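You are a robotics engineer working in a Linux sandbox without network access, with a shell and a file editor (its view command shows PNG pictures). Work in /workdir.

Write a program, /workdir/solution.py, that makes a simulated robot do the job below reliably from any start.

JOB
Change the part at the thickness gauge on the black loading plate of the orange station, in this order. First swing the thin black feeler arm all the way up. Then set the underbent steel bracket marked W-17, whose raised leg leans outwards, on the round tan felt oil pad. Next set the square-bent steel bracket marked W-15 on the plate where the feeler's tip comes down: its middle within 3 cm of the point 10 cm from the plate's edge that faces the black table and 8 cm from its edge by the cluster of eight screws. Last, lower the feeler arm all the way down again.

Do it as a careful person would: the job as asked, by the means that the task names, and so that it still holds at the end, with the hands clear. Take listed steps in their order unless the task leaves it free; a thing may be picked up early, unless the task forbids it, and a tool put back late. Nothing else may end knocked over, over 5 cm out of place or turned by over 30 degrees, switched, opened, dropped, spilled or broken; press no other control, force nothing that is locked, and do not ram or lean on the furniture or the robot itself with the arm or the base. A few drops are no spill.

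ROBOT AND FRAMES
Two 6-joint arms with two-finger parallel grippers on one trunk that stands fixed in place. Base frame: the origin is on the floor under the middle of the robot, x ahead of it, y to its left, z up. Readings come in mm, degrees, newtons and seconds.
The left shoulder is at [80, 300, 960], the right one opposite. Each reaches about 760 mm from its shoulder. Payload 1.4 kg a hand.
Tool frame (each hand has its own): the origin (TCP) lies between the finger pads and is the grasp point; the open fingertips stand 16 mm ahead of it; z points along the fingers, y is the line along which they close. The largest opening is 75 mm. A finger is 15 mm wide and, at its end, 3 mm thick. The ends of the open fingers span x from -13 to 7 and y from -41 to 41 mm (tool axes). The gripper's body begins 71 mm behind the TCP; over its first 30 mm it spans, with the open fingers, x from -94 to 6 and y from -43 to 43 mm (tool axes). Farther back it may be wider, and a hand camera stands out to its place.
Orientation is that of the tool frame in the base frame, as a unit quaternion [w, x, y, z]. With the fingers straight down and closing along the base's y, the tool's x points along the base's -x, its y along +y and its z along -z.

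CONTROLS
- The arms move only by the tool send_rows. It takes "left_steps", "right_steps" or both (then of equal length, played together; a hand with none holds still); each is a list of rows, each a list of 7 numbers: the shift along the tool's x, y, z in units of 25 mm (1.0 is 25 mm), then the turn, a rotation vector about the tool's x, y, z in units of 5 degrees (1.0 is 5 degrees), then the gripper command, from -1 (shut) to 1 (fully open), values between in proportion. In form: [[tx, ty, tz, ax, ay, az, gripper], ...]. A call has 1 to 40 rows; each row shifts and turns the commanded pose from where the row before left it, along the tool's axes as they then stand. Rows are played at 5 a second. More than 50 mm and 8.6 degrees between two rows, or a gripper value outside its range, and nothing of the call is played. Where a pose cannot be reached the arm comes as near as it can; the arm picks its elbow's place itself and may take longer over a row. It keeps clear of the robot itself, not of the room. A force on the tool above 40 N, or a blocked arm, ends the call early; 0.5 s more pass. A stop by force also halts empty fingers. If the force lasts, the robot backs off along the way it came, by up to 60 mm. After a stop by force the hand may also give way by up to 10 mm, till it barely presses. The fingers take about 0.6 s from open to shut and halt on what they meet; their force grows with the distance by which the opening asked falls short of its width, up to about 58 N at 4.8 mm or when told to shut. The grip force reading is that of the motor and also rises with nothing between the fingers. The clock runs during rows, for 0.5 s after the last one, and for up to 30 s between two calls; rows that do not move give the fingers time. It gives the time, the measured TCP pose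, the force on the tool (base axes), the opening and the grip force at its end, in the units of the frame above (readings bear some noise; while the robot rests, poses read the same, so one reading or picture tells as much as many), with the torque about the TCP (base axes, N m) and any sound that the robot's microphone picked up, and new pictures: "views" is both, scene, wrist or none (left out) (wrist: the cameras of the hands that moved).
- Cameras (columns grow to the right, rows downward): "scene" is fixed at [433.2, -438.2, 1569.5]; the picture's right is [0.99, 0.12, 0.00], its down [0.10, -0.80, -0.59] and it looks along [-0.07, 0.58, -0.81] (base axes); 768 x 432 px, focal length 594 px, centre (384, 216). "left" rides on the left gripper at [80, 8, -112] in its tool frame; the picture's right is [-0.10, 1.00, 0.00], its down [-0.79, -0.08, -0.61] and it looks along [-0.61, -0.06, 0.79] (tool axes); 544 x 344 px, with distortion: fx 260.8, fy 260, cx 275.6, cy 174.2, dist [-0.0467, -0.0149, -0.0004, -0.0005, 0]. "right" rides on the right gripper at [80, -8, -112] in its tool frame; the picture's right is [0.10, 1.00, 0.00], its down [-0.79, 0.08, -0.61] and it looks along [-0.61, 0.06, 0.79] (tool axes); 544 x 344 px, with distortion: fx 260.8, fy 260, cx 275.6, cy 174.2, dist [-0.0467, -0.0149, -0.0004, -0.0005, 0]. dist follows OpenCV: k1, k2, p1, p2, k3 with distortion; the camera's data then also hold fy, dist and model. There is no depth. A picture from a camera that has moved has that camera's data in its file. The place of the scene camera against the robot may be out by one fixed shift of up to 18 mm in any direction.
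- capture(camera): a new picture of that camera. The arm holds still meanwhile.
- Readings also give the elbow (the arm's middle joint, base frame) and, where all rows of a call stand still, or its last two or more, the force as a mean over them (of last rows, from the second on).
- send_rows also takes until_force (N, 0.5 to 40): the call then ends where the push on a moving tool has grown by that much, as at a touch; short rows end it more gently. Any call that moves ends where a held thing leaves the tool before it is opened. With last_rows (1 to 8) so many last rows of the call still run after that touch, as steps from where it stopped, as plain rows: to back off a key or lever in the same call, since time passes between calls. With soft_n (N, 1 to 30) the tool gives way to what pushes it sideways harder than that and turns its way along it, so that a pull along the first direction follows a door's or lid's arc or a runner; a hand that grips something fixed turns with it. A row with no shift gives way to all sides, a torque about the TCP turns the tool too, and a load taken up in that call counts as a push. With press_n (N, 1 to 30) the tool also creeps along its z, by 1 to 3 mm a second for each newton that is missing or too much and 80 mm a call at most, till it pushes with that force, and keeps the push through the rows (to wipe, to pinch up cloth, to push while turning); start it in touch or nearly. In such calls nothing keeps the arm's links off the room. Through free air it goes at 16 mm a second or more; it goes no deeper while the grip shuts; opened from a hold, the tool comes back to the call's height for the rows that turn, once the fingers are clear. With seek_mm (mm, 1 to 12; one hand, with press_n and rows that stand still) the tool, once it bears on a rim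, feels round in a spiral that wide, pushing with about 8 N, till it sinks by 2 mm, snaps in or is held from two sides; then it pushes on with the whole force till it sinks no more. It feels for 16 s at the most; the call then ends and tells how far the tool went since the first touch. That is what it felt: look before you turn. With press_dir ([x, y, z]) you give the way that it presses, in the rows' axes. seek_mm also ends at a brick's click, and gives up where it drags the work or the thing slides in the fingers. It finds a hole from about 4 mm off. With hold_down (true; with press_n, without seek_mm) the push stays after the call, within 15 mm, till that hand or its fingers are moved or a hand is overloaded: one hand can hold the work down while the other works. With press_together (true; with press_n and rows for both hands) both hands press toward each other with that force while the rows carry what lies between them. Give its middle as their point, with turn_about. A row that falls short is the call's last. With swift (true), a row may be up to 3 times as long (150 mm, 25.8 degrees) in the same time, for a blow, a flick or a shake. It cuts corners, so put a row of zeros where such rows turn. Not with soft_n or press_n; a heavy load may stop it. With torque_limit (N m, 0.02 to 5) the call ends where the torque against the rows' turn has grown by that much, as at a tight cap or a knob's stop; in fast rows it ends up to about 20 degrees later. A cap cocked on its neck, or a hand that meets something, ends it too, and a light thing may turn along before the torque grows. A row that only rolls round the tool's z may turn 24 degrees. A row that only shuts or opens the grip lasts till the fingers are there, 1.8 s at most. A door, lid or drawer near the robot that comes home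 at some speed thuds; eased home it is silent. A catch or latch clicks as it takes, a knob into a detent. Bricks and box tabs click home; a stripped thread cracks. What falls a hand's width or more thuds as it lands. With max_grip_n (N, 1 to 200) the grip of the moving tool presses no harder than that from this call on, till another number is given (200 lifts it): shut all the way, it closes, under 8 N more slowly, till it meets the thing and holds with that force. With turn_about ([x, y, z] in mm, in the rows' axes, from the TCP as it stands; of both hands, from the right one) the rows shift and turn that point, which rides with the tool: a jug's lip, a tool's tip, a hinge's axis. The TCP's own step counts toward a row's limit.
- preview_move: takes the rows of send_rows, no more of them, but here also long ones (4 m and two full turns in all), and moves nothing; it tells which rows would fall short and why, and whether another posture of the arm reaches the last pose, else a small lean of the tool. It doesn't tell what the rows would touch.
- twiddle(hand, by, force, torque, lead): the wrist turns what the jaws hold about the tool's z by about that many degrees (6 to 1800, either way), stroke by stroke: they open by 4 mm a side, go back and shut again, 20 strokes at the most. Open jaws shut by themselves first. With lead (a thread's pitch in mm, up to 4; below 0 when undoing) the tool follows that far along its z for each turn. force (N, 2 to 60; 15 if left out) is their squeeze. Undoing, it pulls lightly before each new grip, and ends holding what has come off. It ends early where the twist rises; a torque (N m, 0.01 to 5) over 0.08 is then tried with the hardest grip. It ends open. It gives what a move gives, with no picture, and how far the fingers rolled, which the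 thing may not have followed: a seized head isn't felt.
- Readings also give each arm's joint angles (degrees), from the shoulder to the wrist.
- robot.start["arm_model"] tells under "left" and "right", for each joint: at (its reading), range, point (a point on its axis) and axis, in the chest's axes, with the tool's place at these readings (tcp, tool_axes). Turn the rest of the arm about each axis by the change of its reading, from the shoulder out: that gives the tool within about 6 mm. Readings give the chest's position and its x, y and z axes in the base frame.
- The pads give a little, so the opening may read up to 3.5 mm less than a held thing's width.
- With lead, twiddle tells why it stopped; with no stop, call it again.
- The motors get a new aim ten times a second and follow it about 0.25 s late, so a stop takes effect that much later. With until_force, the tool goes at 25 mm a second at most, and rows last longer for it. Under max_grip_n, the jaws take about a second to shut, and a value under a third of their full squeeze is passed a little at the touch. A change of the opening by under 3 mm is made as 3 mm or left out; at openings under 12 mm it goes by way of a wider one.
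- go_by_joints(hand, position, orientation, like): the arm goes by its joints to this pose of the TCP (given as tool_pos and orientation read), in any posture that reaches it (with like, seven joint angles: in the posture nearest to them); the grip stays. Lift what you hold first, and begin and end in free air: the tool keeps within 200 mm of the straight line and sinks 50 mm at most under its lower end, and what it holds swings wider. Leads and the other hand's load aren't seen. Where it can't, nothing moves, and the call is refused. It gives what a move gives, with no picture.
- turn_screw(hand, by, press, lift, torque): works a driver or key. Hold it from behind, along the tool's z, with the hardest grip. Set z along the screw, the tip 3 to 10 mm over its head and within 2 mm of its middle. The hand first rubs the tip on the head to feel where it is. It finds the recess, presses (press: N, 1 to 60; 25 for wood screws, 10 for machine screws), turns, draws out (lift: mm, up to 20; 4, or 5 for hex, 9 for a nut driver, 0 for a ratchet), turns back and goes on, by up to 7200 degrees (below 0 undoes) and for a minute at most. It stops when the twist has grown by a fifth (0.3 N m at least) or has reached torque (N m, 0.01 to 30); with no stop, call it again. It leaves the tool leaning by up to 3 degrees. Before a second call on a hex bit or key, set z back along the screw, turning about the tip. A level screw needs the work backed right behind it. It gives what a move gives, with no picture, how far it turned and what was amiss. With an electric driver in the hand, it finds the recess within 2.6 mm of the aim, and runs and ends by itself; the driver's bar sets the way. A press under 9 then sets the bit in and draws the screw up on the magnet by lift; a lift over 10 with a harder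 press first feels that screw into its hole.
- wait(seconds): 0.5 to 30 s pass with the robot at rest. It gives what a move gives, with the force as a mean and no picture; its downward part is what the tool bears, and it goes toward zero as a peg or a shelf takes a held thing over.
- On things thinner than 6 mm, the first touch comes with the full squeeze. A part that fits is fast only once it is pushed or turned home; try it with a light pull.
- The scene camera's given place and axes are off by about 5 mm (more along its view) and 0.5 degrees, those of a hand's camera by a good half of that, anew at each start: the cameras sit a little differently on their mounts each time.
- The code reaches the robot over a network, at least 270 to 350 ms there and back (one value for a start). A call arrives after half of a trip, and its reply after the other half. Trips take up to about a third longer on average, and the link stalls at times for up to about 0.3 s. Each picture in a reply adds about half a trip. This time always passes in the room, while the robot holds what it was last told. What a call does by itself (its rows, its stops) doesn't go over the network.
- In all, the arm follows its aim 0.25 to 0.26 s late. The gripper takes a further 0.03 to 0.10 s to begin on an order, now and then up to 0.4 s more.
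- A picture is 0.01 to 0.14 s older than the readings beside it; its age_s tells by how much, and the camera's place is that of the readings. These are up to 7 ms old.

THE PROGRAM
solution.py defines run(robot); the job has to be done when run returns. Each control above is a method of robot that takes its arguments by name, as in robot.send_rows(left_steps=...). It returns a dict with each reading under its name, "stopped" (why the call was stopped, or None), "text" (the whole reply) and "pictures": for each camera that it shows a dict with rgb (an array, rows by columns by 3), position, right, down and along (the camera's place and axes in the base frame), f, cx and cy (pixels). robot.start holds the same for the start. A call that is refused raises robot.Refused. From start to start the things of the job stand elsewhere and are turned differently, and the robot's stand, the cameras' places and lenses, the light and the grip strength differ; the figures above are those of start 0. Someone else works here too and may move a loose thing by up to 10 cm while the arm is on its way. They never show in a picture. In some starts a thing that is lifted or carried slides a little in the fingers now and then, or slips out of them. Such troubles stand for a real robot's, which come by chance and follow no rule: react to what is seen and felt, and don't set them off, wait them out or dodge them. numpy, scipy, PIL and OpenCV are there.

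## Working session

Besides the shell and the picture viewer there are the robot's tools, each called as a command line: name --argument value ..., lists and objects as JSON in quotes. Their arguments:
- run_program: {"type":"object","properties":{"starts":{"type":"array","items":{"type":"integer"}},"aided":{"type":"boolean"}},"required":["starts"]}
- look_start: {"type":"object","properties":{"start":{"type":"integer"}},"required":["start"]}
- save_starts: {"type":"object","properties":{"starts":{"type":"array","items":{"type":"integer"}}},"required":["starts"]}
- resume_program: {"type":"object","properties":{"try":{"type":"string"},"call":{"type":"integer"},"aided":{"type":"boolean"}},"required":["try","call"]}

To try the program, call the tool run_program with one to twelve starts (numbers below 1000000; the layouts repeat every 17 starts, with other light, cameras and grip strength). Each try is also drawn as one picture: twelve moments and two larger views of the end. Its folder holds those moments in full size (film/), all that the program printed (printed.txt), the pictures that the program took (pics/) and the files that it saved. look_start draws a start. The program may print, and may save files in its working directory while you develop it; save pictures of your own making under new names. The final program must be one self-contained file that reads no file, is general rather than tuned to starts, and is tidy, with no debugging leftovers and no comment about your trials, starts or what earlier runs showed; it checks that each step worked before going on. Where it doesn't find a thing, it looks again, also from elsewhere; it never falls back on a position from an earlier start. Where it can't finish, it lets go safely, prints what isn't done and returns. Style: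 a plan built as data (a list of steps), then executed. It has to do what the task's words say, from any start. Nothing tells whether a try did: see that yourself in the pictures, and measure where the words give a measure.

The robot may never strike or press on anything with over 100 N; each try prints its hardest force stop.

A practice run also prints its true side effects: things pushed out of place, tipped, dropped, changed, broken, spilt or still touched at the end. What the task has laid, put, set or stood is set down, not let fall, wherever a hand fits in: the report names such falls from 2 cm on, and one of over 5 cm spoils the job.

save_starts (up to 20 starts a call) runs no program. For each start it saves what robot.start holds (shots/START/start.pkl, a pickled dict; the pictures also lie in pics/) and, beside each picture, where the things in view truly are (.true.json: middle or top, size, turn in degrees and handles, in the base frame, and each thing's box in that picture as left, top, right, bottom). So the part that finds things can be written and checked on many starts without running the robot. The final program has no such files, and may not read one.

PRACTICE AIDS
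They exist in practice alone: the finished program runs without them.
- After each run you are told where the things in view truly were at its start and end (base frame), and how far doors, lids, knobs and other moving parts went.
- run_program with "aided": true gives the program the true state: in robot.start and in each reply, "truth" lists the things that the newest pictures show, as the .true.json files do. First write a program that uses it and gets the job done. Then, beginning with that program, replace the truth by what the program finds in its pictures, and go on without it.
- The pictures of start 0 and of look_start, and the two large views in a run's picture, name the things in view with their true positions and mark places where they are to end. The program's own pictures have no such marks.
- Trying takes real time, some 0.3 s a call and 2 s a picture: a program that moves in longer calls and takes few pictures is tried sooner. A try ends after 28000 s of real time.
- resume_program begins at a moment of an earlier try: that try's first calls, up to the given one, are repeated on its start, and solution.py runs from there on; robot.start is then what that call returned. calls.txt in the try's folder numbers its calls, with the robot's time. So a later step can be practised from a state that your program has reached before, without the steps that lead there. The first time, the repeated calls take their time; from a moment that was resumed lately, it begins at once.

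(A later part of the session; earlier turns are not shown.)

```bash
cd /workdir/dev; cat build.sh; cat p4_arm.py
```

```text
cd /workdir/dev; cat p1_base.py p2_see.py p3_kin.py p4_arm.py p5_plan.py p6_job.py $1 > ../solution.py
[ -z "$1" ] && sed -i '/#DBG/d' ../solution.py
python3 -c "exec(open('/workdir/solution.py').read())"; wc -l ../solution.py


def risk(room):
    """How likely this much room is too little."""
    return np.exp(np.minimum(-np.asarray(room) / 4, 5))


class Arm:
    """Moves a hand's true place, rather than its read place, along poses in the plate frame."""

    FRICTION = np.array([0.25, 0.55, 0.45, 0.4, 0.37, 0.35])    # degrees by which each joint trails
    STIFFNESS = np.array([80, 80, 80, 14, 14, 14]) * 1e3        # N mm per radian
    DROOP = np.array([0, 0.45, 0, 0, 0, 0])                     # degrees, unseen by the motors
    # Usual size of the flaws: shift and turn of the plate frame, and the offset of each joint.
    FLAWS = np.array([14, 14, 4, 0.4, 0.4, 0.4, 0.5, 0.5, 0.5, 2, 1.5, 1.5])

    def __init__(self, robot, side):
        self.robot, self.side = robot, side
        self.linkage = Linkage(robot.start["arm_model"][side], robot.start["chest position"])
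        self.plate = np.eye(4)          # the plate frame in the base frame
        self.flaws, self.fixes = np.zeros(12), []
        self.note(robot.start)
        self.camera = inv(self.read) @ View(robot.start["pictures"][side]).read
        self.opening, self.load = WIDE_OPEN, 0.0
        self.trim = np.zeros(6)         # by how much the joints trail whichever way they move
        self.home = None
        self.aim_at(self.read)

    def note(self, reply):
        w, x, y, z = reply[self.side + "_orientation"]
        self.read = pose(Rotation.from_quat([x, y, z, w]).as_matrix(), reply[self.side + "_tool_pos"])
        self.width, self.squeeze = reply[self.side + "_width"], reply[self.side + "_finger_force"]
        self.angles = reply[self.side + "_joint angles"]

    def aim_at(self, command):
        self.sent, self.aim, self.lead = command, self.linkage.joints(command), np.zeros(6)

    def find_fingers(self, views):
        """Corrects the camera's pose on the hand by where its pictures show the open fingers."""
        for view in views:
            view.pose = self.camera
        fingers = refine(views, LOOKS["fingers"], shift, (2.5, 2.5, 2.5), (2, 1.5, 1, 0.7, 0.5, 0.5))
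        self.camera = inv(fingers.pose) @ self.camera

    def tool_at(self, joints, flaws):
        """Where the tool truly is at these joint readings."""
        true = joints + flaws[6:] + self.DROOP * np.sin(np.radians(joints))
        return self.misplacement(flaws) @ inv(self.plate) @ self.linkage.tool(true)

    @staticmethod
    def misplacement(flaws):
        return shift(flaws[:3]) @ turn(flaws[3:6], PLATE_MIDDLE)

    @property
    def tool(self):
        return self.tool_at(self.linkage.joints(self.read), self.flaws)

    def joints(self, tools):
        """The joint readings at which the tool truly has these poses."""
        true = self.linkage.joints(self.plate @ inv(self.misplacement(self.flaws)) @ tools)
        return true - self.flaws[6:] - self.DROOP * np.sin(np.radians(true))

    def correct(self, tool, weight):
        """Takes note of where the tool truly is, and fits the arm's flaws to all such notes."""
        self.fixes = [fix for fix in self.fixes if apart(fix[1], tool) > 25]
        self.fixes.append((self.linkage.joints(self.read), tool, weight))
        joints, tools, weights = map(np.array, zip(*self.fixes))
        weights[-1] *= 2

        def misfit(flaws):
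            model = self.tool_at(joints, flaws)
            errors = np.c_[place_of(model - tools) / 0.8, turn_of(model @ inv(tools)) / 0.15]
            return np.r_[(errors * weights[:, None]).ravel(), flaws / self.FLAWS]

        self.flaws = least_squares(misfit, self.flaws, method="lm").x

    def balls(self, tools, opening):
        """Hand, wrist and forearm at these poses, as balls."""
        fore, wrist, _ = self.linkage.links(self.linkage.joints(self.plate @ tools))
        parts = [(tools, hand_balls(self.side, round(opening))),
                 (inv(self.plate) @ wrist, WRIST_BALLS), (inv(self.plate) @ fore, FOREARM_BALLS)]
        return (np.concatenate([apply(T, balls[:, :3]) for T, balls in parts], -2),
                np.concatenate([balls[:, 3] for _, balls in parts]))

    def danger(self, tools, opening, solids, target=()):
        """Risk at each pose of falling short or of hitting something; plate and target may be near."""
        total = risk(2 * self.linkage.margin(self.joints(tools)))
        able = total < 0.8
        total[~able] += 100
        if able.any():
            middles, radii = self.balls(tools[able], opening)
            slacks = np.maximum(4 - radii / 2, 0), 7 - radii / 4, 7
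            for group, slack in zip((solids, PLATE, target), slacks):
                total[able] += risk((distance(group, middles) - radii + slack).min(-1))
        return total

    def send(self, commands, rest=1, **options):
        """Plays these commanded poses (base frame), then stands still for some rows."""
        commands = np.array([self.sent, *commands, *[commands[-1]] * rest])
        steps = inv(commands[:-1]) @ commands[1:]
        grip = np.full(len(steps), 2 * self.opening / WIDE_OPEN - 1)
        rows = np.c_[place_of(steps) / 25, turn_of(steps) / 5, grip].tolist()
        for first in range(0, len(rows), 40):
            reply = self.robot.send_rows(**{self.side + "_steps": rows[first:first + 40]}, **options)
            self.note(reply)
            if reply["stopped"] or "short by" in reply["text"]:
                self.aim_at(self.read)
                self.anchor()
                if reply["stopped"]:
                    raise Trouble(reply["stopped"])
                return
        self.sent = commands[-1]

    def anchor(self):
        """Gives the last command anew as an absolute pose, since rows only tell steps."""
        self.sent = self.linkage.tool(np.clip(self.linkage.joints(self.sent), *self.linkage.limits.T))
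        x, y, z, w = Rotation.from_matrix(self.sent[:3, :3]).as_quat().tolist()
        with suppress(self.robot.Refused):
            self.note(self.robot.go_by_joints(hand=self.side, position=place_of(self.sent).tolist(),
                                              orientation=[w, x, y, z], like=self.angles))

    def drive(self, joints):
        """Sends these joint commands.  Gives how far the tool stays from its aim."""
        commands = self.linkage.tool(np.clip(joints, *self.linkage.limits.T))
        self.send(through([self.sent, *commands], 45, 8)[1:])
        gap = norm(place_of(self.linkage.tool(self.aim) - self.read))
        if gap > 35:
            raise Trouble(f"the {self.side} hand stays {gap:.0f} mm from its aim")
        return gap

    def move(self, poses, mm=6.0, within=np.inf):
        """Goes through these poses by `mm` a row, ahead of the joints' friction and sag."""
        aims = self.joints(through([self.tool, *poses], mm, min(mm / 2, 6))[1:])
        aims = np.clip(aims, *self.linkage.limits.T)
        leads = []
        for aim in aims:
            self.lead = np.clip(self.lead + 2 * (aim - self.aim), -self.FRICTION, self.FRICTION)
            self.aim = aim
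            leads.append(self.lead)
        heights = self.linkage.tool(aims[:, None] + np.eye(7, 6))[..., 2, 3]
        levers = (heights[:, :6] - heights[:, 6:]) / np.radians(1)
        commands = aims + leads + self.trim + np.degrees(self.load * levers / self.STIFFNESS)
        gap, command = self.drive(commands), commands[-1]
        if self.squeeze < 3:
            self.trim = np.clip(self.trim + 0.35 * (self.aim - self.linkage.joints(self.read)), -1, 1)
        for _ in range(3):
            if gap < within:
                break
            miss = self.aim - self.linkage.joints(self.read)
            lead = np.where(abs(miss) > 0.12, np.sign(miss) * self.FRICTION, self.lead)
            command, self.lead = command + miss + 0.8 * (lead - self.lead), lead
            gap = self.drive([command])

    def set_fingers(self, opening, **options):
        self.opening = opening
        self.send([self.sent], rest=2, **options)
```

```bash
cd /workdir/dev; cat p1_base.py; grep -n "yaw_of" *.py
```

```text
"""Change the part at the thickness gauge.

The station is found by the screw heads on its loading plate.  They also tell, for every picture,
where its camera and the hand under it truly are.  Brackets, pad and feeler arm are found by
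fitting their outlines to the pictures; grips and paths are chosen by reach and clearance.

Lengths are mm, angles degrees, poses 4 x 4 matrices.  Unless said otherwise they are in the
plate frame: x along the feeler's hinge towards the tower, y from the hinge to the feeler's tip,
z up from the top of the plate.
"""
import copy
import itertools
from collections import Counter, namedtuple
from contextlib import suppress
from functools import lru_cache

import cv2
import numpy as np
from numpy.linalg import inv, norm
from scipy.optimize import least_squares
from scipy.spatial.transform import Rotation


class Trouble(Exception):
    """A step did not go as it should."""


# ---------------------------------------------------------------- geometry

X, Y, Z = np.eye(3)


def pose(axes=np.eye(3), place=(0, 0, 0)):
    axes, place = np.asarray(axes, float), np.asarray(place, float)
    T = np.zeros(np.broadcast_shapes(axes.shape[:-2], place.shape[:-1]) + (4, 4))
    T[..., :3, :3], T[..., :3, 3], T[..., 3, 3] = axes, place, 1
    return T


def shift(place):
    return pose(place=place)


def turn(vector, about=(0, 0, 0)):
    """Turns by rotation vectors about a point."""
    vector = np.asarray(vector, float)
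    axes = Rotation.from_rotvec(np.radians(vector.reshape(-1, 3))).as_matrix()
    return pose(axes.reshape(vector.shape + (3,)), about) @ shift(np.negative(about))


def turn_of(T):
    return np.degrees(Rotation.from_matrix(T[..., :3, :3]).as_rotvec())


def place_of(T):
    return T[..., :3, 3]


def yaw_of(T):
    return np.degrees(np.arctan2(T[..., 1, 0], T[..., 0, 0]))


def tilt_of(T):
    return np.degrees(np.arccos(np.clip(T[..., 2, 2], -1, 1)))


def frame(y, z, place):
    """Poses from their y and z axes."""
    y, z = np.broadcast_arrays(y, z)
    x = unit(np.cross(y, z))
    return pose(np.stack([x, np.cross(unit(z), x), unit(z)], -1), place)


def apply(T, points):
    return np.asarray(points) @ np.swapaxes(T[..., :3, :3], -1, -2) + T[..., None, :3, 3]


def unit(v):
    return v / np.maximum(norm(v, axis=-1, keepdims=True), 1e-9)


def dot(a, b):
    return np.sum(a * b, -1)


def ramp(value, low, high):
    return np.clip((value - low) / (high - low), 0, 1)


def grid(*axes):
    return np.array(list(itertools.product(*axes)), float)


def apart(a, b):
    """About how far the corners of a thing of a bracket's size lie apart in two poses."""
    corners = grid((-25, 25), (-25, 25), [0])
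    return norm(apply(a, corners) - apply(b, corners), axis=-1).max()


def through(poses, mm=10.0, degrees=4.0):
    """Small straight steps through these poses."""
    path = [poses[0]]
    for a, b in zip(poses, poses[1:]):
        way, swing = place_of(b) - place_of(a), turn_of(inv(a) @ b)
        parts = np.linspace(0, 1, int(max(norm(way) / mm, norm(swing) / degrees)) + 2)[1:, None]
        path += list(shift(parts * way) @ a @ turn(parts * swing))


Solid = namedtuple("Solid", "pose half rounding")


def box(x, y, z, rounding=0.0):
    spans = np.array([x, y, z], float)
    return Solid(shift(spans.mean(1)), (spans[:, 1] - spans[:, 0]) / 2, rounding)


def strip(line, width, thickness):
    """The boxes of a strip that is bent along a line in the y-z plane."""
    return [Solid(frame(b - a, np.cross(X, b - a), (a + b) / 2),
                  np.array([width, norm(b - a), thickness]) / 2, 0.0)
            for a, b in zip(line, line[1:])]


def put(T, solids):
    return [solid._replace(pose=T @ solid.pose) for solid in solids]


def distance(solids, points):
    """Distance of each point from the nearest solid, negative inside."""
    flat = np.ascontiguousarray(points.reshape(-1, 3).T, np.float32)
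    best = np.full(flat.shape[1], 1e3, np.float32)

    def outside(a, b):
        return np.sqrt(np.maximum(a, 0) ** 2 + np.maximum(b, 0) ** 2) + np.minimum(np.maximum(a, b), 0)

    for T, half, rounding in solids:
        back = inv(T).astype(np.float32)
        core = np.float32(half - (rounding, rounding, 0))
        x, y, z = abs(back[:3, :3] @ flat + back[:3, 3:]) - core[:, None]
        best = np.minimum(best, outside(outside(x, y) - rounding, z))
    return best.reshape(points.shape[:-1])


def clearance(solids, poses, balls):
    """Room between the solids and a body of balls (x, y, z, radius), for each of its poses."""
    return (distance(solids, apply(poses, balls[:, :3])) - balls[:, 3]).min(-1)


# ---------------------------------------------------------------- what the things are like

PLATE_HEIGHT = 800.0
PLATE = [box((-62, 182), (102, 342), (-800, 0))]
PLATE_MIDDLE = np.array([60.0, 220.0, 0.0])
OVER_PLATE = grid(range(-75, 196, 5), range(80, 361, 5), [0])
SURROUNDS = [box((-250, 400), (-300, 500), (-800, -20))]
TOWER = [box((180, 295), (-60, 192), (-20, 72)),        # orange block beside the plate
         box((219, 262), (38, 77), (0, 160)),           # its two clamps
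         box((219, 262), (142, 179), (0, 160)),
         box((264, 290), (2, 228), (0, 248))]           # its black frame
SCREWS = np.array(
    [(-51.8, 322.4), (-8.7, 323.4), (33.5, 324.3), (96.8, 324.6), (160.2, 324.6), (-38.8, 255.0),
     (3.4, 256.0), (41.8, 258.0), (96.7, 258.1), (160.3, 257.9), (36.7, 194.6), (94.0, 194.8),
     (160.4, 194.9), (36.7, 154.6), (88.7, 154.5), (157.4, 151.6), (34.8, 117.3), (84.8, 117.3),
     *grid((-40.7, -20.7), (126.2, 147.3, 168.5, 189.6))]) @ np.eye(2, 3)
GAUGE_SPOT = np.array([14.0, 200.5, 0.0])

HINGE = np.array([0.0, 0.0, -35.0])
DOWN, UP = 0.0, 40.0
FEELER_LINE = np.array([(0, 0, -30), (0, 44, 0), (0, 104, 17), (0, 172, 31), (0, 226, 31)], float)
FEELER_BAR = strip(FEELER_LINE, 10, 18)
FEELER_KNOB = [box((-9, 9), (205, 223), (38, 53), 9.0)]
FEELER_TIP = [box((-4, 4), (211, 219), (0, 24), 4.0)]

# A bracket's frame lies under its middle, with y towards the raised leg: toe, bend, top edge.
PROFILES = {"W-15": np.array([(0, -25.0, 1.5), (0, 23.5, 1.5), (0, 23.5, 40.0)]),
            "W-17": np.array([(0, -36.5, 1.5), (0, 13.0, 1.5), (0, 35.3, 33.2)])}
BRACKET_WIDTH, SHEET = 60.0, 3.0
BRACKET_NEWTONS = 1.2       # its weight
SLIDING_NEWTONS = 5.0       # a push under which it follows the fingertips over the plate
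PAD_HEIGHT = 19.0
BRACKETS = ("W-17", "W-15")
LOOSE = ("pad", *BRACKETS)
SIDES = ("left", "right")
SOLIDS = {"feeler": FEELER_BAR + FEELER_KNOB + FEELER_TIP,
          "pad": [box((-41, 41), (-41, 41), (0, PAD_HEIGHT), 41.0)],
          **dict.fromkeys(SIDES, [box((-100, 105), (-62, 62), (-280, 16), 30.0)]),      # a resting hand
          **{name: strip(line, BRACKET_WIDTH, SHEET) for name, line in PROFILES.items()}}

WIDE_OPEN, FEELER_OPEN = 75.0, 36.0
FINGER_PAD, FINGER_TIP = np.array([(-3.0, 0.0, 7.0), (1.0, 0.0, 17.0)])
# Sections of a finger in the tool frame: z, x of its back edge, thickness.
FINGER = np.array([(17, -2.5, 3.3), (7, -11.5, 5.3), (0, -17.5, 6.4), (-9, -24, 8.2), (-19, -30, 11.6),
                   (-30, -35.5, 16.6), (-40, -45, 20.8), (-50, -68, 23.6)])
FOREARM_BALLS = np.array([(0, 0, 0, 48), *np.linspace((-45, 0, 45, 48), (0, 0, 252, 42), 6)])
WRIST_BALLS = np.array([(0, 0, 35, 38), (-45, 0, 45, 30), (-40, 0, 74, 34), (-68, 0, 74, 37)], float)


def feeler_pose(angle):
    return turn(np.multiply.outer(angle, X), HINGE)


def on_finger(points):
    """How far within the outline of a finger's face these points of the tool frame lie."""
    x, z = points[..., 0], points[..., 2]
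    back = np.interp(-z, -FINGER[:, 0], FINGER[:, 1])
    return np.min([FINGER[0, 0] - z, 5 - x, 0.77 * (x - back)], 0)


@lru_cache(None)
def hand_balls(side, opening):
    """Fingers, body and camera of a hand, as balls (x, y, z, radius) in its tool frame."""
    finger = [(x, thick / 2, min(z, 16), thick / 2) for z, back, thick in FINGER
              for x in np.linspace(back + thick / 2, 6 - thick / 2, int((6 - back) / (7 + thick / 2)) + 1)]
    finger += [(x, y, -62, 7) for x in np.linspace(-89, 1, 7) for y in (4, 19)]
    balls = [(x, sign * (opening / 2 + y), z, radius) for x, y, z, radius in finger for sign in (-1, 1)]
    balls += [(x, y, -79, 15) for x in (-82, -57, -31, -6) for y in (-32, -11, 11, 32)]
    balls += [(-44, 0, z, 33) for z in (-110, -140, -170)]
    lean = 0.1 if side == "left" else -0.1
    balls += [(x, lean * x, -119, 8) for x in range(-5, 70, 12)] + [(86, 80 * lean, -119, 20)]
    return np.array(balls, float)


@lru_cache(None)
def bracket_balls(name):
    line = PROFILES[name]
    return np.array([(x, *point[1:], SHEET / 2) for a, b in zip(line, line[1:])
                     for point in np.linspace(a, b, 5) for x in np.linspace(-29, 29, 9)])


# How a thing looks: points along its edges, spots that do (weight above 0) or do not have its
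# tone, and the flat faces with which it hides parts of itself.
Look = namedtuple("Look", "edges tangents spots weights tone screens")


def look_of(lines, spots=(), tone="steel", screens=(), spacing=6.0):
    edges = [(a + (b - a) * (i + 0.5) / n, unit(b - a))
             for line in map(np.asarray, lines) for a, b in zip(line, line[1:])
             for n in [int(norm(b - a) / spacing) + 1] for i in range(n)]
    spots = np.array(spots, float).reshape(-1, 4)
    return Look(*np.swapaxes(edges, 0, 1), spots[:, :3], spots[:, 3], tone, screens)


def circle(middle, radius, corners):
    a = np.linspace(0, 2 * np.pi, corners + 1)
    return middle + radius * np.c_[np.cos(a), np.sin(a), 0 * a]


def bracket_look(name):
    toe, bend, top = line = PROFILES[name]
    half = X * BRACKET_WIDTH / 2
    holes = [toe + (x, 12, 1.5) for x in (-18, 18)]
    lines = [line - half, line + half, *[(p - half, p + half) for p in line]]
    lines += [circle(hole, 3.5, 6) for hole in holes]
    across = (-25, -12, 0, 12, 25)
    spots = [(x, toe[1] + y, SHEET, 1.0) for x in across for y in (4, 22, 32, 42)]
    inner = bend + 2.2 * np.cross(X, unit(top - bend))      # the outer face mirrors the black plate
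    spots += [(*(x * X + inner + part * (top - bend)), 0.7) for x in across for part in (0.35, 0.75)]
    spots += [(*hole, -1.0) for hole in holes]
    return look_of(lines, spots, screens=SOLIDS[name])


def pad_look():
    spots = [(*p, 1.0) for radius, count in ((10, 5), (22, 10), (33, 24))
             for p in circle(PAD_HEIGHT * Z, radius, count)[1:]]
    return look_of([circle((PAD_HEIGHT - 2) * Z, 41, 48)], spots, "felt")


def fingers_look():
    z, back, thick = FINGER.T
    outline = np.r_[np.c_[back, 0 * z, z][5::-1], [(5, 0, 16)], np.c_[5 + 0 * z, thick, z]]
    return look_of([(outline + WIDE_OPEN / 2 * Y) * (1, sign, 1) for sign in (-1, 1)], spacing=2)


LOOKS = {"pad": pad_look(), "fingers": fingers_look(), **{name: bracket_look(name) for name in PROFILES},
         "feeler": look_of([FEELER_LINE + (x, 0, z) for x in (-5, 5) for z in (-7, 7)],
                           [(*p, 1.5) for p in circle((0, 214, 48), 4, 6)[1:]], spacing=8)}

dbg.py:20:    return f"[true {p[:2].round()} z{x['foot_top_z'][0]-800:.0f} y{(x['yaw']-yaw_of(_G.B)+180)%360-180:.0f} t{x['tilt']}]"
dbg.py:22:    return f'{name} {turn_of(T)[0]:.1f}' if name == 'feeler' else f'{name} {place_of(T).round()} y{yaw_of(T):.0f} t{tilt_of(T):.0f}'
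mc.py:25:    print(f'{sys.argv[1]}.{k} L{s} {name} {place_of(w0[name])[:2].round()} y{yaw_of(w0[name]):.0f} | r {m2.risk:.2f} h {m2.hold.risk if m2.hold else 9:.2f} o {m2.hold.opening if m2.hold else 0:.0f} top {t2:.0f} | r {m3.risk:.2f} h {m3.hold.risk if m3.hold else 9:.2f} o {m3.hold.opening if m3.hold else 0:.0f} top {top(m3,"W-15",where):.0f} minhold {min([h.risk for h in H],default=9):.2f}',flush=True)
mc2.py:25:    print(f'{sys.argv[1]}.{k} L{s} {name} {place_of(w0[name])[:2].round()} y{yaw_of(w0[name]):.0f} | r {m2.risk:.2f} h {m2.hold.risk if m2.hold else 9:.2f} o {m2.hold.opening if m2.hold else 0:.0f} top {t2:.0f} | r {m3.risk:.2f} h {m3.hold.risk if m3.hold else 9:.2f} o {m3.hold.opening if m3.hold else 0:.0f} top {top(m3,"W-15",where):.0f} minhold {min([h.risk for h in H],default=9):.2f}',flush=True)
off.py:15:    return f'{h.arm.side[0]} risk {m.risk:.2f} hold {h.risk:.2f} open {h.opening:.0f} tilt {np.degrees(np.arccos(-z[2])):.0f} skew {sk.round()} at {place_of(h.grip).round()} q {h.arm.joints(h.tool).round()} '+(f'goal {place_of(m.goal)[:2].round()} {yaw_of(m.goal):.0f}' if name!='feeler' else f'end {h.arm.joints(m.goal[-1]).round()} roll {np.degrees(np.arccos(abs(h.grip[0,1]))):.0f} turn {norm(turn_of(m.goal[-1]@inv(h.tool))):.0f}')
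off.py:30:    print(s,*[f'{place_of(B@a.home).round()} {a.joints(a.home).round()}' for a in arms],*[f'{k} {place_of(where[k])[:2].round()} {yaw_of(where[k]):.0f}' for k in NM])
p1_base.py:59:def yaw_of(T):
t5.py:12:    print(s,n,place_of(P)-o,'%.1f'%(yaw_of(P)-yaw_of(B)),'%.1fs'%(time.time()-t),end=' ')
t5.py:22:        print('   ',k,'%.1fs'%(time.time()-t),*[f'{place_of(x.pose)[:2]-place_of(tr)[:2]} {(yaw_of(x.pose)-yaw_of(tr)+180)%360-180:.0f} e{x.evidence:.0f} q{x.quality:.2f} |' for x in S[:3]])
t6.py:13:    tr=Tof(B,T[NM[k]]);S=refine(V,LOOKS[k],sliding(tr),(2,2,3));print(k,place_of(S.pose)-place_of(tr),yaw_of(S.pose)-yaw_of(tr),S[1:])
t6.py:16:        s=refine([v],LOOKS[k],sliding(tr),(2,2,3));print('      ',place_of(s.pose)-place_of(S.pose),'%.1f'%(yaw_of(s.pose)-yaw_of(S.pose)),'%.0f %.2f'%s[1:])
```

```bash
cd /workdir/dev; cat p6_job.py
```

```text
# ---------------------------------------------------------------- the robot at the station

SURE = {"feeler": 0.08, "pad": 0.2, "W-17": 0.25, "W-15": 0.25}     # least quality of a true sighting


def feeler_sighting(views):
    angles = np.arange(DOWN - 2, UP + 3)
    best = angles[rate(views, LOOKS["feeler"], feeler_pose(angles), 2.0)[0].argmax()]
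    return refine(views, LOOKS["feeler"], lambda x: feeler_pose(best + x[:, 0]), [1])


def sighting(views, name, where):
    """A loose thing near where it is thought to lie, leaving out what the other things hide."""
    others = things_of(where, name, "pad", *SIDES)
    return refine([view.behind(others) for view in views if view.exact],
                  LOOKS[name], sliding(where[name]), (1.5, 1.5, 2))


def bracket_sightings(views, name, pad):
    """Where a bracket may be: on the plate, on the pad, or askew."""
    round_pad = place_of(pad) + grid(range(-44, 45, 4), range(-44, 45, 4), [0])
    level = search(views, name, OVER_PLATE, keep=5) + search(views, name, round_pad, PAD_HEIGHT)
    level.sort(key=lambda seen: -seen.evidence)
    askew = [refine(views, LOOKS[name], tumbling(seen.pose), (3, 3, 5, 8, 8, 4)) for seen in level[:2]]
    return level + [seen._replace(evidence=0.85 * seen.evidence)
                    for seen in askew if tilt_of(seen.pose) > 7]


def joint_evidence(seen):
    """The evidence for sightings of the brackets by name; two cannot be in one place."""
    for (first, a), (second, b) in itertools.combinations(seen.items(), 2):
        gap = clearance(put(a.pose, SOLIDS[first]), b.pose, bracket_balls(second))
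        if gap < 0 and norm(place_of(a.pose - b.pose)) < 46:
            return -np.inf
    return sum(one.evidence for one in seen.values())


class Cell:
    """The robot, and what it knows of where things are."""

    def __init__(self, robot):
        self.robot = robot
        self.arms = [Arm(robot, side) for side in SIDES]
        self.scene = None                   # the scene camera's pose
        self.where = {}                     # poses by name; a thing in the air is left out
        self.touched = self.hold = None     # the thing that fingers are at, and how
        self.lifts, self.slides = Counter(), Counter()
        self.alarm = {name: 0.8 * SURE[name] for name in LOOSE}

    def view(self, camera):
        return View(self.robot.capture(camera=camera)["pictures"][camera])

    def find_station(self):
        """Finds the plate, and sends the hands to where they watch it."""
        for arm in self.arms:
            arm.move([shift(115 * Z) @ arm.tool], mm=25)
        views = [View(self.robot.start["pictures"]["scene"])]
        for swing in (15, 15, -50, 0):
            count, plate = max(map(find_plate, views), key=lambda found: found[0])
            if count > 8:
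                break
            for arm in self.arms:
                root = arm.linkage.root
                arm.move([turn(swing * np.sign(root[1]) * Z, root) @ arm.tool], mm=25)
            views = [self.view(camera) for camera in ("scene", *SIDES)]
        else:
            raise Trouble("the loading plate is not to be seen")
        guess = inv(plate) @ views[0].read
        self.scene = views[0].pose if views[0].register(guess, place_of(guess), 15, 1) > 5 else guess
        for arm in self.arms:
            arm.plate = plate
        for arm, other in zip(self.arms, self.arms[::-1]):
            views = [View(self.robot.start["pictures"][arm.side]), self.view(arm.side)]
            arm.home = self.where[arm.side] = home_of(arm, other, self.scene)
            self.go_home(arm)
            arm.find_fingers([*views, self.view(arm.side)])

    def go_home(self, arm):
        way = route(arm, arm.tool, arm.home, arm.opening, solids_of(self.where, arm.side))
        arm.move(way.poses, mm=20)
        arm.anchor()

    def hand_view(self, arm):
        """A picture from a hand, which also corrects where the hand is taken to be."""
        view, guess = self.view(arm.side), arm.tool @ arm.camera
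        mm, degrees, needed = (4, 0.8, 2.3) if arm.fixes else (15, 4, 5)
        screws = view.register(guess, place_of(arm.tool), mm, degrees)
        if screws > needed:
            arm.correct(view.pose @ inv(arm.camera), min(screws / 10, 1.0))
        else:
            view.pose, view.exact = guess, False
        return view

    def look(self):
        """Pictures from all cameras."""
        views = [*map(self.hand_view, self.arms), self.view("scene")]
        views[-1].pose = self.scene
        balls = np.concatenate([np.c_[arm.balls(arm.tool, arm.width)] for arm in self.arms])
        for view in views:
            view.prepare(balls)
        return views

    def locate(self, views, strictness, held=None):
        """Notes where feeler, pad and brackets are, if all are seen well.  Gives those that are not."""
        brackets = [name for name in BRACKETS if name != held]
        views = [view for view in views if view.exact]
        seen = {"feeler": feeler_sighting(views), "pad": search(views, "pad", OVER_PLATE)[0]}
        past_feeler = [view.behind(put(seen["feeler"].pose, SOLIDS["feeler"])) for view in views]
        choices = [bracket_sightings(past_feeler, name, seen["pad"].pose) for name in brackets]
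        seen.update(max((dict(zip(brackets, choice)) for choice in itertools.product(*choices)),
                        key=joint_evidence))
        where = {name: seen[name].pose for name in seen}
        seen.update({name: sighting(views, name, where) for name in ("pad", *brackets)})
        unsure = [name for name in seen if seen[name].quality < strictness * SURE[name]]
        if not unsure:
            self.where.update({name: seen[name].pose for name in seen})
        self.seen = seen  #DBG
        return unsure

    def survey(self):
        """Finds all things, with the hands at home; what is unsure is looked at from elsewhere too."""
        views = self.look()
        for arm, strictness in zip(self.arms, (1.0, 0.8)):
            if not self.locate(views, strictness):
                return
            way = way_to_second_look(arm, self.where)
            if way.risk < TIGHT:
                arm.move(way.poses, mm=20)
                views += self.look()
                self.go_home(arm)
        unsure = self.locate(views, 0.5)
        if unsure:
            raise Trouble("not found: " + ", ".join(unsure))

    def moved(self, views, where):
        """Sharpens where the loose things lie.  Tells whether one is no longer there."""
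        for name in [name for name in LOOSE if name in self.where]:
            seen = sighting(views, name, where)
            if seen.evidence < self.alarm[name] * seen.possible - 3:
                self.alarm[name] *= 0.6     # lest a thing that shows poorly raise alarm after alarm
                return True
            if seen.quality > SURE[name] and seen.possible > 40:
                self.where[name] = seen.pose
        return False

    def reach(self, name, hold):
        """Brings the fingers to a thing, after a last look from close by."""
        arm, before = hold.arm, self.where[name]
        arm.opening = hold.opening
        hover = way_off(arm, hold.tool, hold.opening, name, self.where).poses[0]
        way = route(arm, arm.tool, hover, hold.opening, solids_of(self.where, arm.side))
        path = through([arm.tool, *way.poses], 19, 5.8)
        near = np.argmax(norm(place_of(path - hover), axis=1) < 55)
        arm.move(path[:near + 1], mm=20)
        self.hand_view(arm)
        arm.move(path[near + 1:], mm=12, within=4)
        if self.moved(self.look(), self.where):
            raise Trouble("something on the plate has been moved")
        change = self.where[name] @ inv(before)
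        self.touched, self.hold = name, hold
        arm.move([change @ hover, change @ hold.tool], within=2.5)

    def take(self, name, hold, newtons):
        self.reach(name, hold)
        hold.arm.set_fingers(max(hold.widths[0] - 5, 0), max_grip_n=newtons)
        if not hold.is_closed():
            raise Trouble(f"the fingers did not get hold of the {name}")

    def let_go(self, opening):
        """Opens the fingers and draws them back from the thing that they are at."""
        arm = self.hold.arm
        arm.load = 0.0
        arm.set_fingers(opening)
        name, self.touched = self.touched, None
        arm.move(way_off(arm, arm.tool, opening, name, self.where).poses, mm=8)

    def stand_back(self):
        """Brings the hands home.  What is still held is first lowered onto whatever lies under it."""
        name, hold = self.touched, self.hold
        if name and name not in self.where:
            lower = shift(-np.outer(range(200), Z)) @ hold.arm.tool @ inv(hold.grip)
            room = clearance(solids_of(self.where, hold.arm.side) + PLATE, lower, bracket_balls(name))
            self.where[name], hold.arm.load = lower[np.argmax(room < 0)], 0.0
            if hold.is_closed():
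                hold.arm.move([self.where[name] @ hold.grip], mm=4)
        if name:
            self.let_go(hold.opening)
        for arm in self.arms:
            if apart(arm.tool, arm.home) > 40:
                self.go_home(arm)

    def swing_feeler(self, angle):
        hold, way, _ = feeler_move(self.arms, self.where, angle)
        if hold is None:
            raise Trouble("no hand can get at the feeler arm")
        self.take("feeler", hold, newtons=13)
        try:
            hold.arm.move(way, mm=8)
        finally:
            poses = feeler_pose(np.linspace(DOWN, UP, 41))
            gaps = norm(place_of(poses @ hold.grip - hold.arm.tool), axis=1)
            self.where["feeler"] = poses[gaps.argmin()]
        self.let_go(hold.opening)

    def move_bracket(self, name, goals_of, later):
        """Sets a bracket on one of its goals; from a tight spot it is only drawn out for now."""
        move = bracket_move(bracket_holds(self.arms, self.where, name), self.where, name, goals_of, later)
        if (move.hold is None or move.hold.risk > TIGHT) and self.slides[name] < 2:
            slide = slide_move(self.arms, self.where, name, goals_of)
            if slide.risk < 0.7 * rough_risk(self.arms, self.where, name, goals_of):
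                return self.slide(name, slide.hold, slide.goal)
        if move.hold is None:
            raise Trouble(f"no hand can get at {name}")
        self.lift(name, move.hold)
        self.set_down(name, self.bring_over(name, move.goal, goals_of, later))

    def slide(self, name, hold, goal):
        self.reach(name, hold)
        self.slides[name] += 1
        hold.arm.load = -SLIDING_NEWTONS
        hold.arm.move([shift(-4 * Z) @ hold.arm.tool])
        hold.arm.move([shift(-4 * Z) @ goal @ hold.grip], mm=3)
        self.where[name] = goal
        self.let_go(hold.opening)

    def lift(self, name, hold):
        self.take(name, hold, newtons=40)
        self.lifts[name] += 1
        del self.where[name]
        hold.arm.load = BRACKET_NEWTONS
        hold.arm.move([shift(HOVER * Z) @ hold.arm.tool], within=5)

    def in_hand(self, name, views):
        """The held bracket's pose; it may have slid or turned between the fingers."""
        if not self.hold.is_closed():
            raise Trouble(f"{name} has slipped out of the fingers")
        tool, things = self.hold.arm.tool, things_of(self.where, *SIDES)
        seen = refine([view.behind(things) for view in views], LOOKS[name],
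                      lambda x: tool @ shift(x[:, :3]) @ turn(x[:, 3:]) @ inv(self.hold.grip),
                      (5, 1.5, 5, 2.5, 8, 2.5), (3, 2.5, 2, 1.5, 1.2, 1.2, 1, 1, 1))
        grip = inv(seen.pose) @ tool if seen.quality > SURE[name] else self.hold.grip
        self.hold = self.hold._replace(tool=tool, grip=grip, risk=0.0)
        return tool @ inv(grip)

    def bring_over(self, name, goal, goals_of, later):
        """Carries the held bracket until it is seen just above a goal.  Gives that goal."""
        planned = self.hold
        for tolerance in (12, 12, 15, 18, 20):
            views = self.look()
            held = self.in_hand(name, views)
            moved = self.moved(views, {**self.where, name: held})
            if moved and self.locate([view.behind(put(held, SOLIDS[name])) for view in views], 0.8, name):
                raise Trouble("something on the plate is no longer to be seen")
            if moved or apart(inv(planned.grip), inv(self.hold.grip)) > 6:
                planned, goal, _ = bracket_move([self.hold], self.where, name, goals_of, later)
            if goal is None:
                break
            if apart(held, shift(HOVER * Z) @ goal) < tolerance:
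                return goal
            self.hold.arm.move(carry(self.hold, name, held, goal, self.where).poses, mm=10, within=4)
        raise Trouble(f"{name} cannot be brought to its place")

    def set_down(self, name, goal):
        arm, tool = self.hold.arm, goal @ self.hold.grip
        arm.move([shift(9 * Z) @ tool, shift(4 * Z) @ tool], mm=4, within=2.5)
        arm.load = 0.0
        arm.move([shift(-2 * Z) @ tool], mm=3)
        self.where[name] = goal
        self.let_go(self.hold.release)


# ---------------------------------------------------------------- the job

def stands_at(cell, name, place, mm):
    """Whether the robot has brought this bracket to stand level so near this place."""
    offset = place_of(cell.where[name]) - place
    level = abs(offset[2]) < 6 and tilt_of(cell.where[name]) < 7
    return cell.lifts[name] > 0 and level and norm(offset) < mm


def on_pad(cell):
    return stands_at(cell, "W-17", place_of(cell.where["pad"]) + PAD_HEIGHT * Z, 20)


def at_gauge(cell):
    return stands_at(cell, "W-15", GAUGE_SPOT, 24) and leg_room(cell.where["W-15"]) > 1


def feeler_up(cell):
    return turn_of(cell.where["feeler"])[0] > UP - 2.5 or (on_pad(cell) and at_gauge(cell))


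def feeler_down(cell):
    return turn_of(cell.where["feeler"])[0] < DOWN + 2 and on_pad(cell) and at_gauge(cell)


Step = namedtuple("Step", "words action arguments done")
MOST_ATTEMPTS = 8       # at one step


def plan_for(cell):
    def risk_for_new_part(where):
        return rough_risk(cell.arms, where, "W-15", gauge_goals)

    def risk_for_feeler(where):
        return feeler_move(cell.arms, where, DOWN).risk

    return [
        Step("swing the feeler arm all the way up", cell.swing_feeler, [UP], feeler_up),
        Step("set W-17 on the oil pad", cell.move_bracket, ["W-17", pad_goals, risk_for_new_part], on_pad),
        Step("set W-15 at the gauge", cell.move_bracket, ["W-15", gauge_goals, risk_for_feeler], at_gauge),
        Step("lower the feeler arm all the way", cell.swing_feeler, [DOWN], feeler_down),
    ]


def run(robot):
    """Takes the first step that isn't done, then stands back and looks, until all are done."""
    def attempt(action, *arguments, times=1):
        for _ in range(times):
            try:
                action(*arguments)
                return True
            except (Trouble, robot.Refused) as trouble:
                print("Trouble:", trouble)
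        return False

    cell = Cell(robot)
    plan = undone = plan_for(cell)
    attempts = Counter()
    ready = attempt(cell.find_station)
    while ready and attempt(cell.stand_back, times=4) and attempt(cell.survey, times=2):
        undone = [step for step in plan if not step.done(cell)]
        if not undone or attempts[undone[0].words] == MOST_ATTEMPTS:
            break
        step = undone[0]
        attempts[step.words] += 1
        print("Step:", step.words)
        attempt(step.action, *step.arguments)
    print("Not done: " + "; ".join(step.words for step in undone) if undone else "The job is done.")
```

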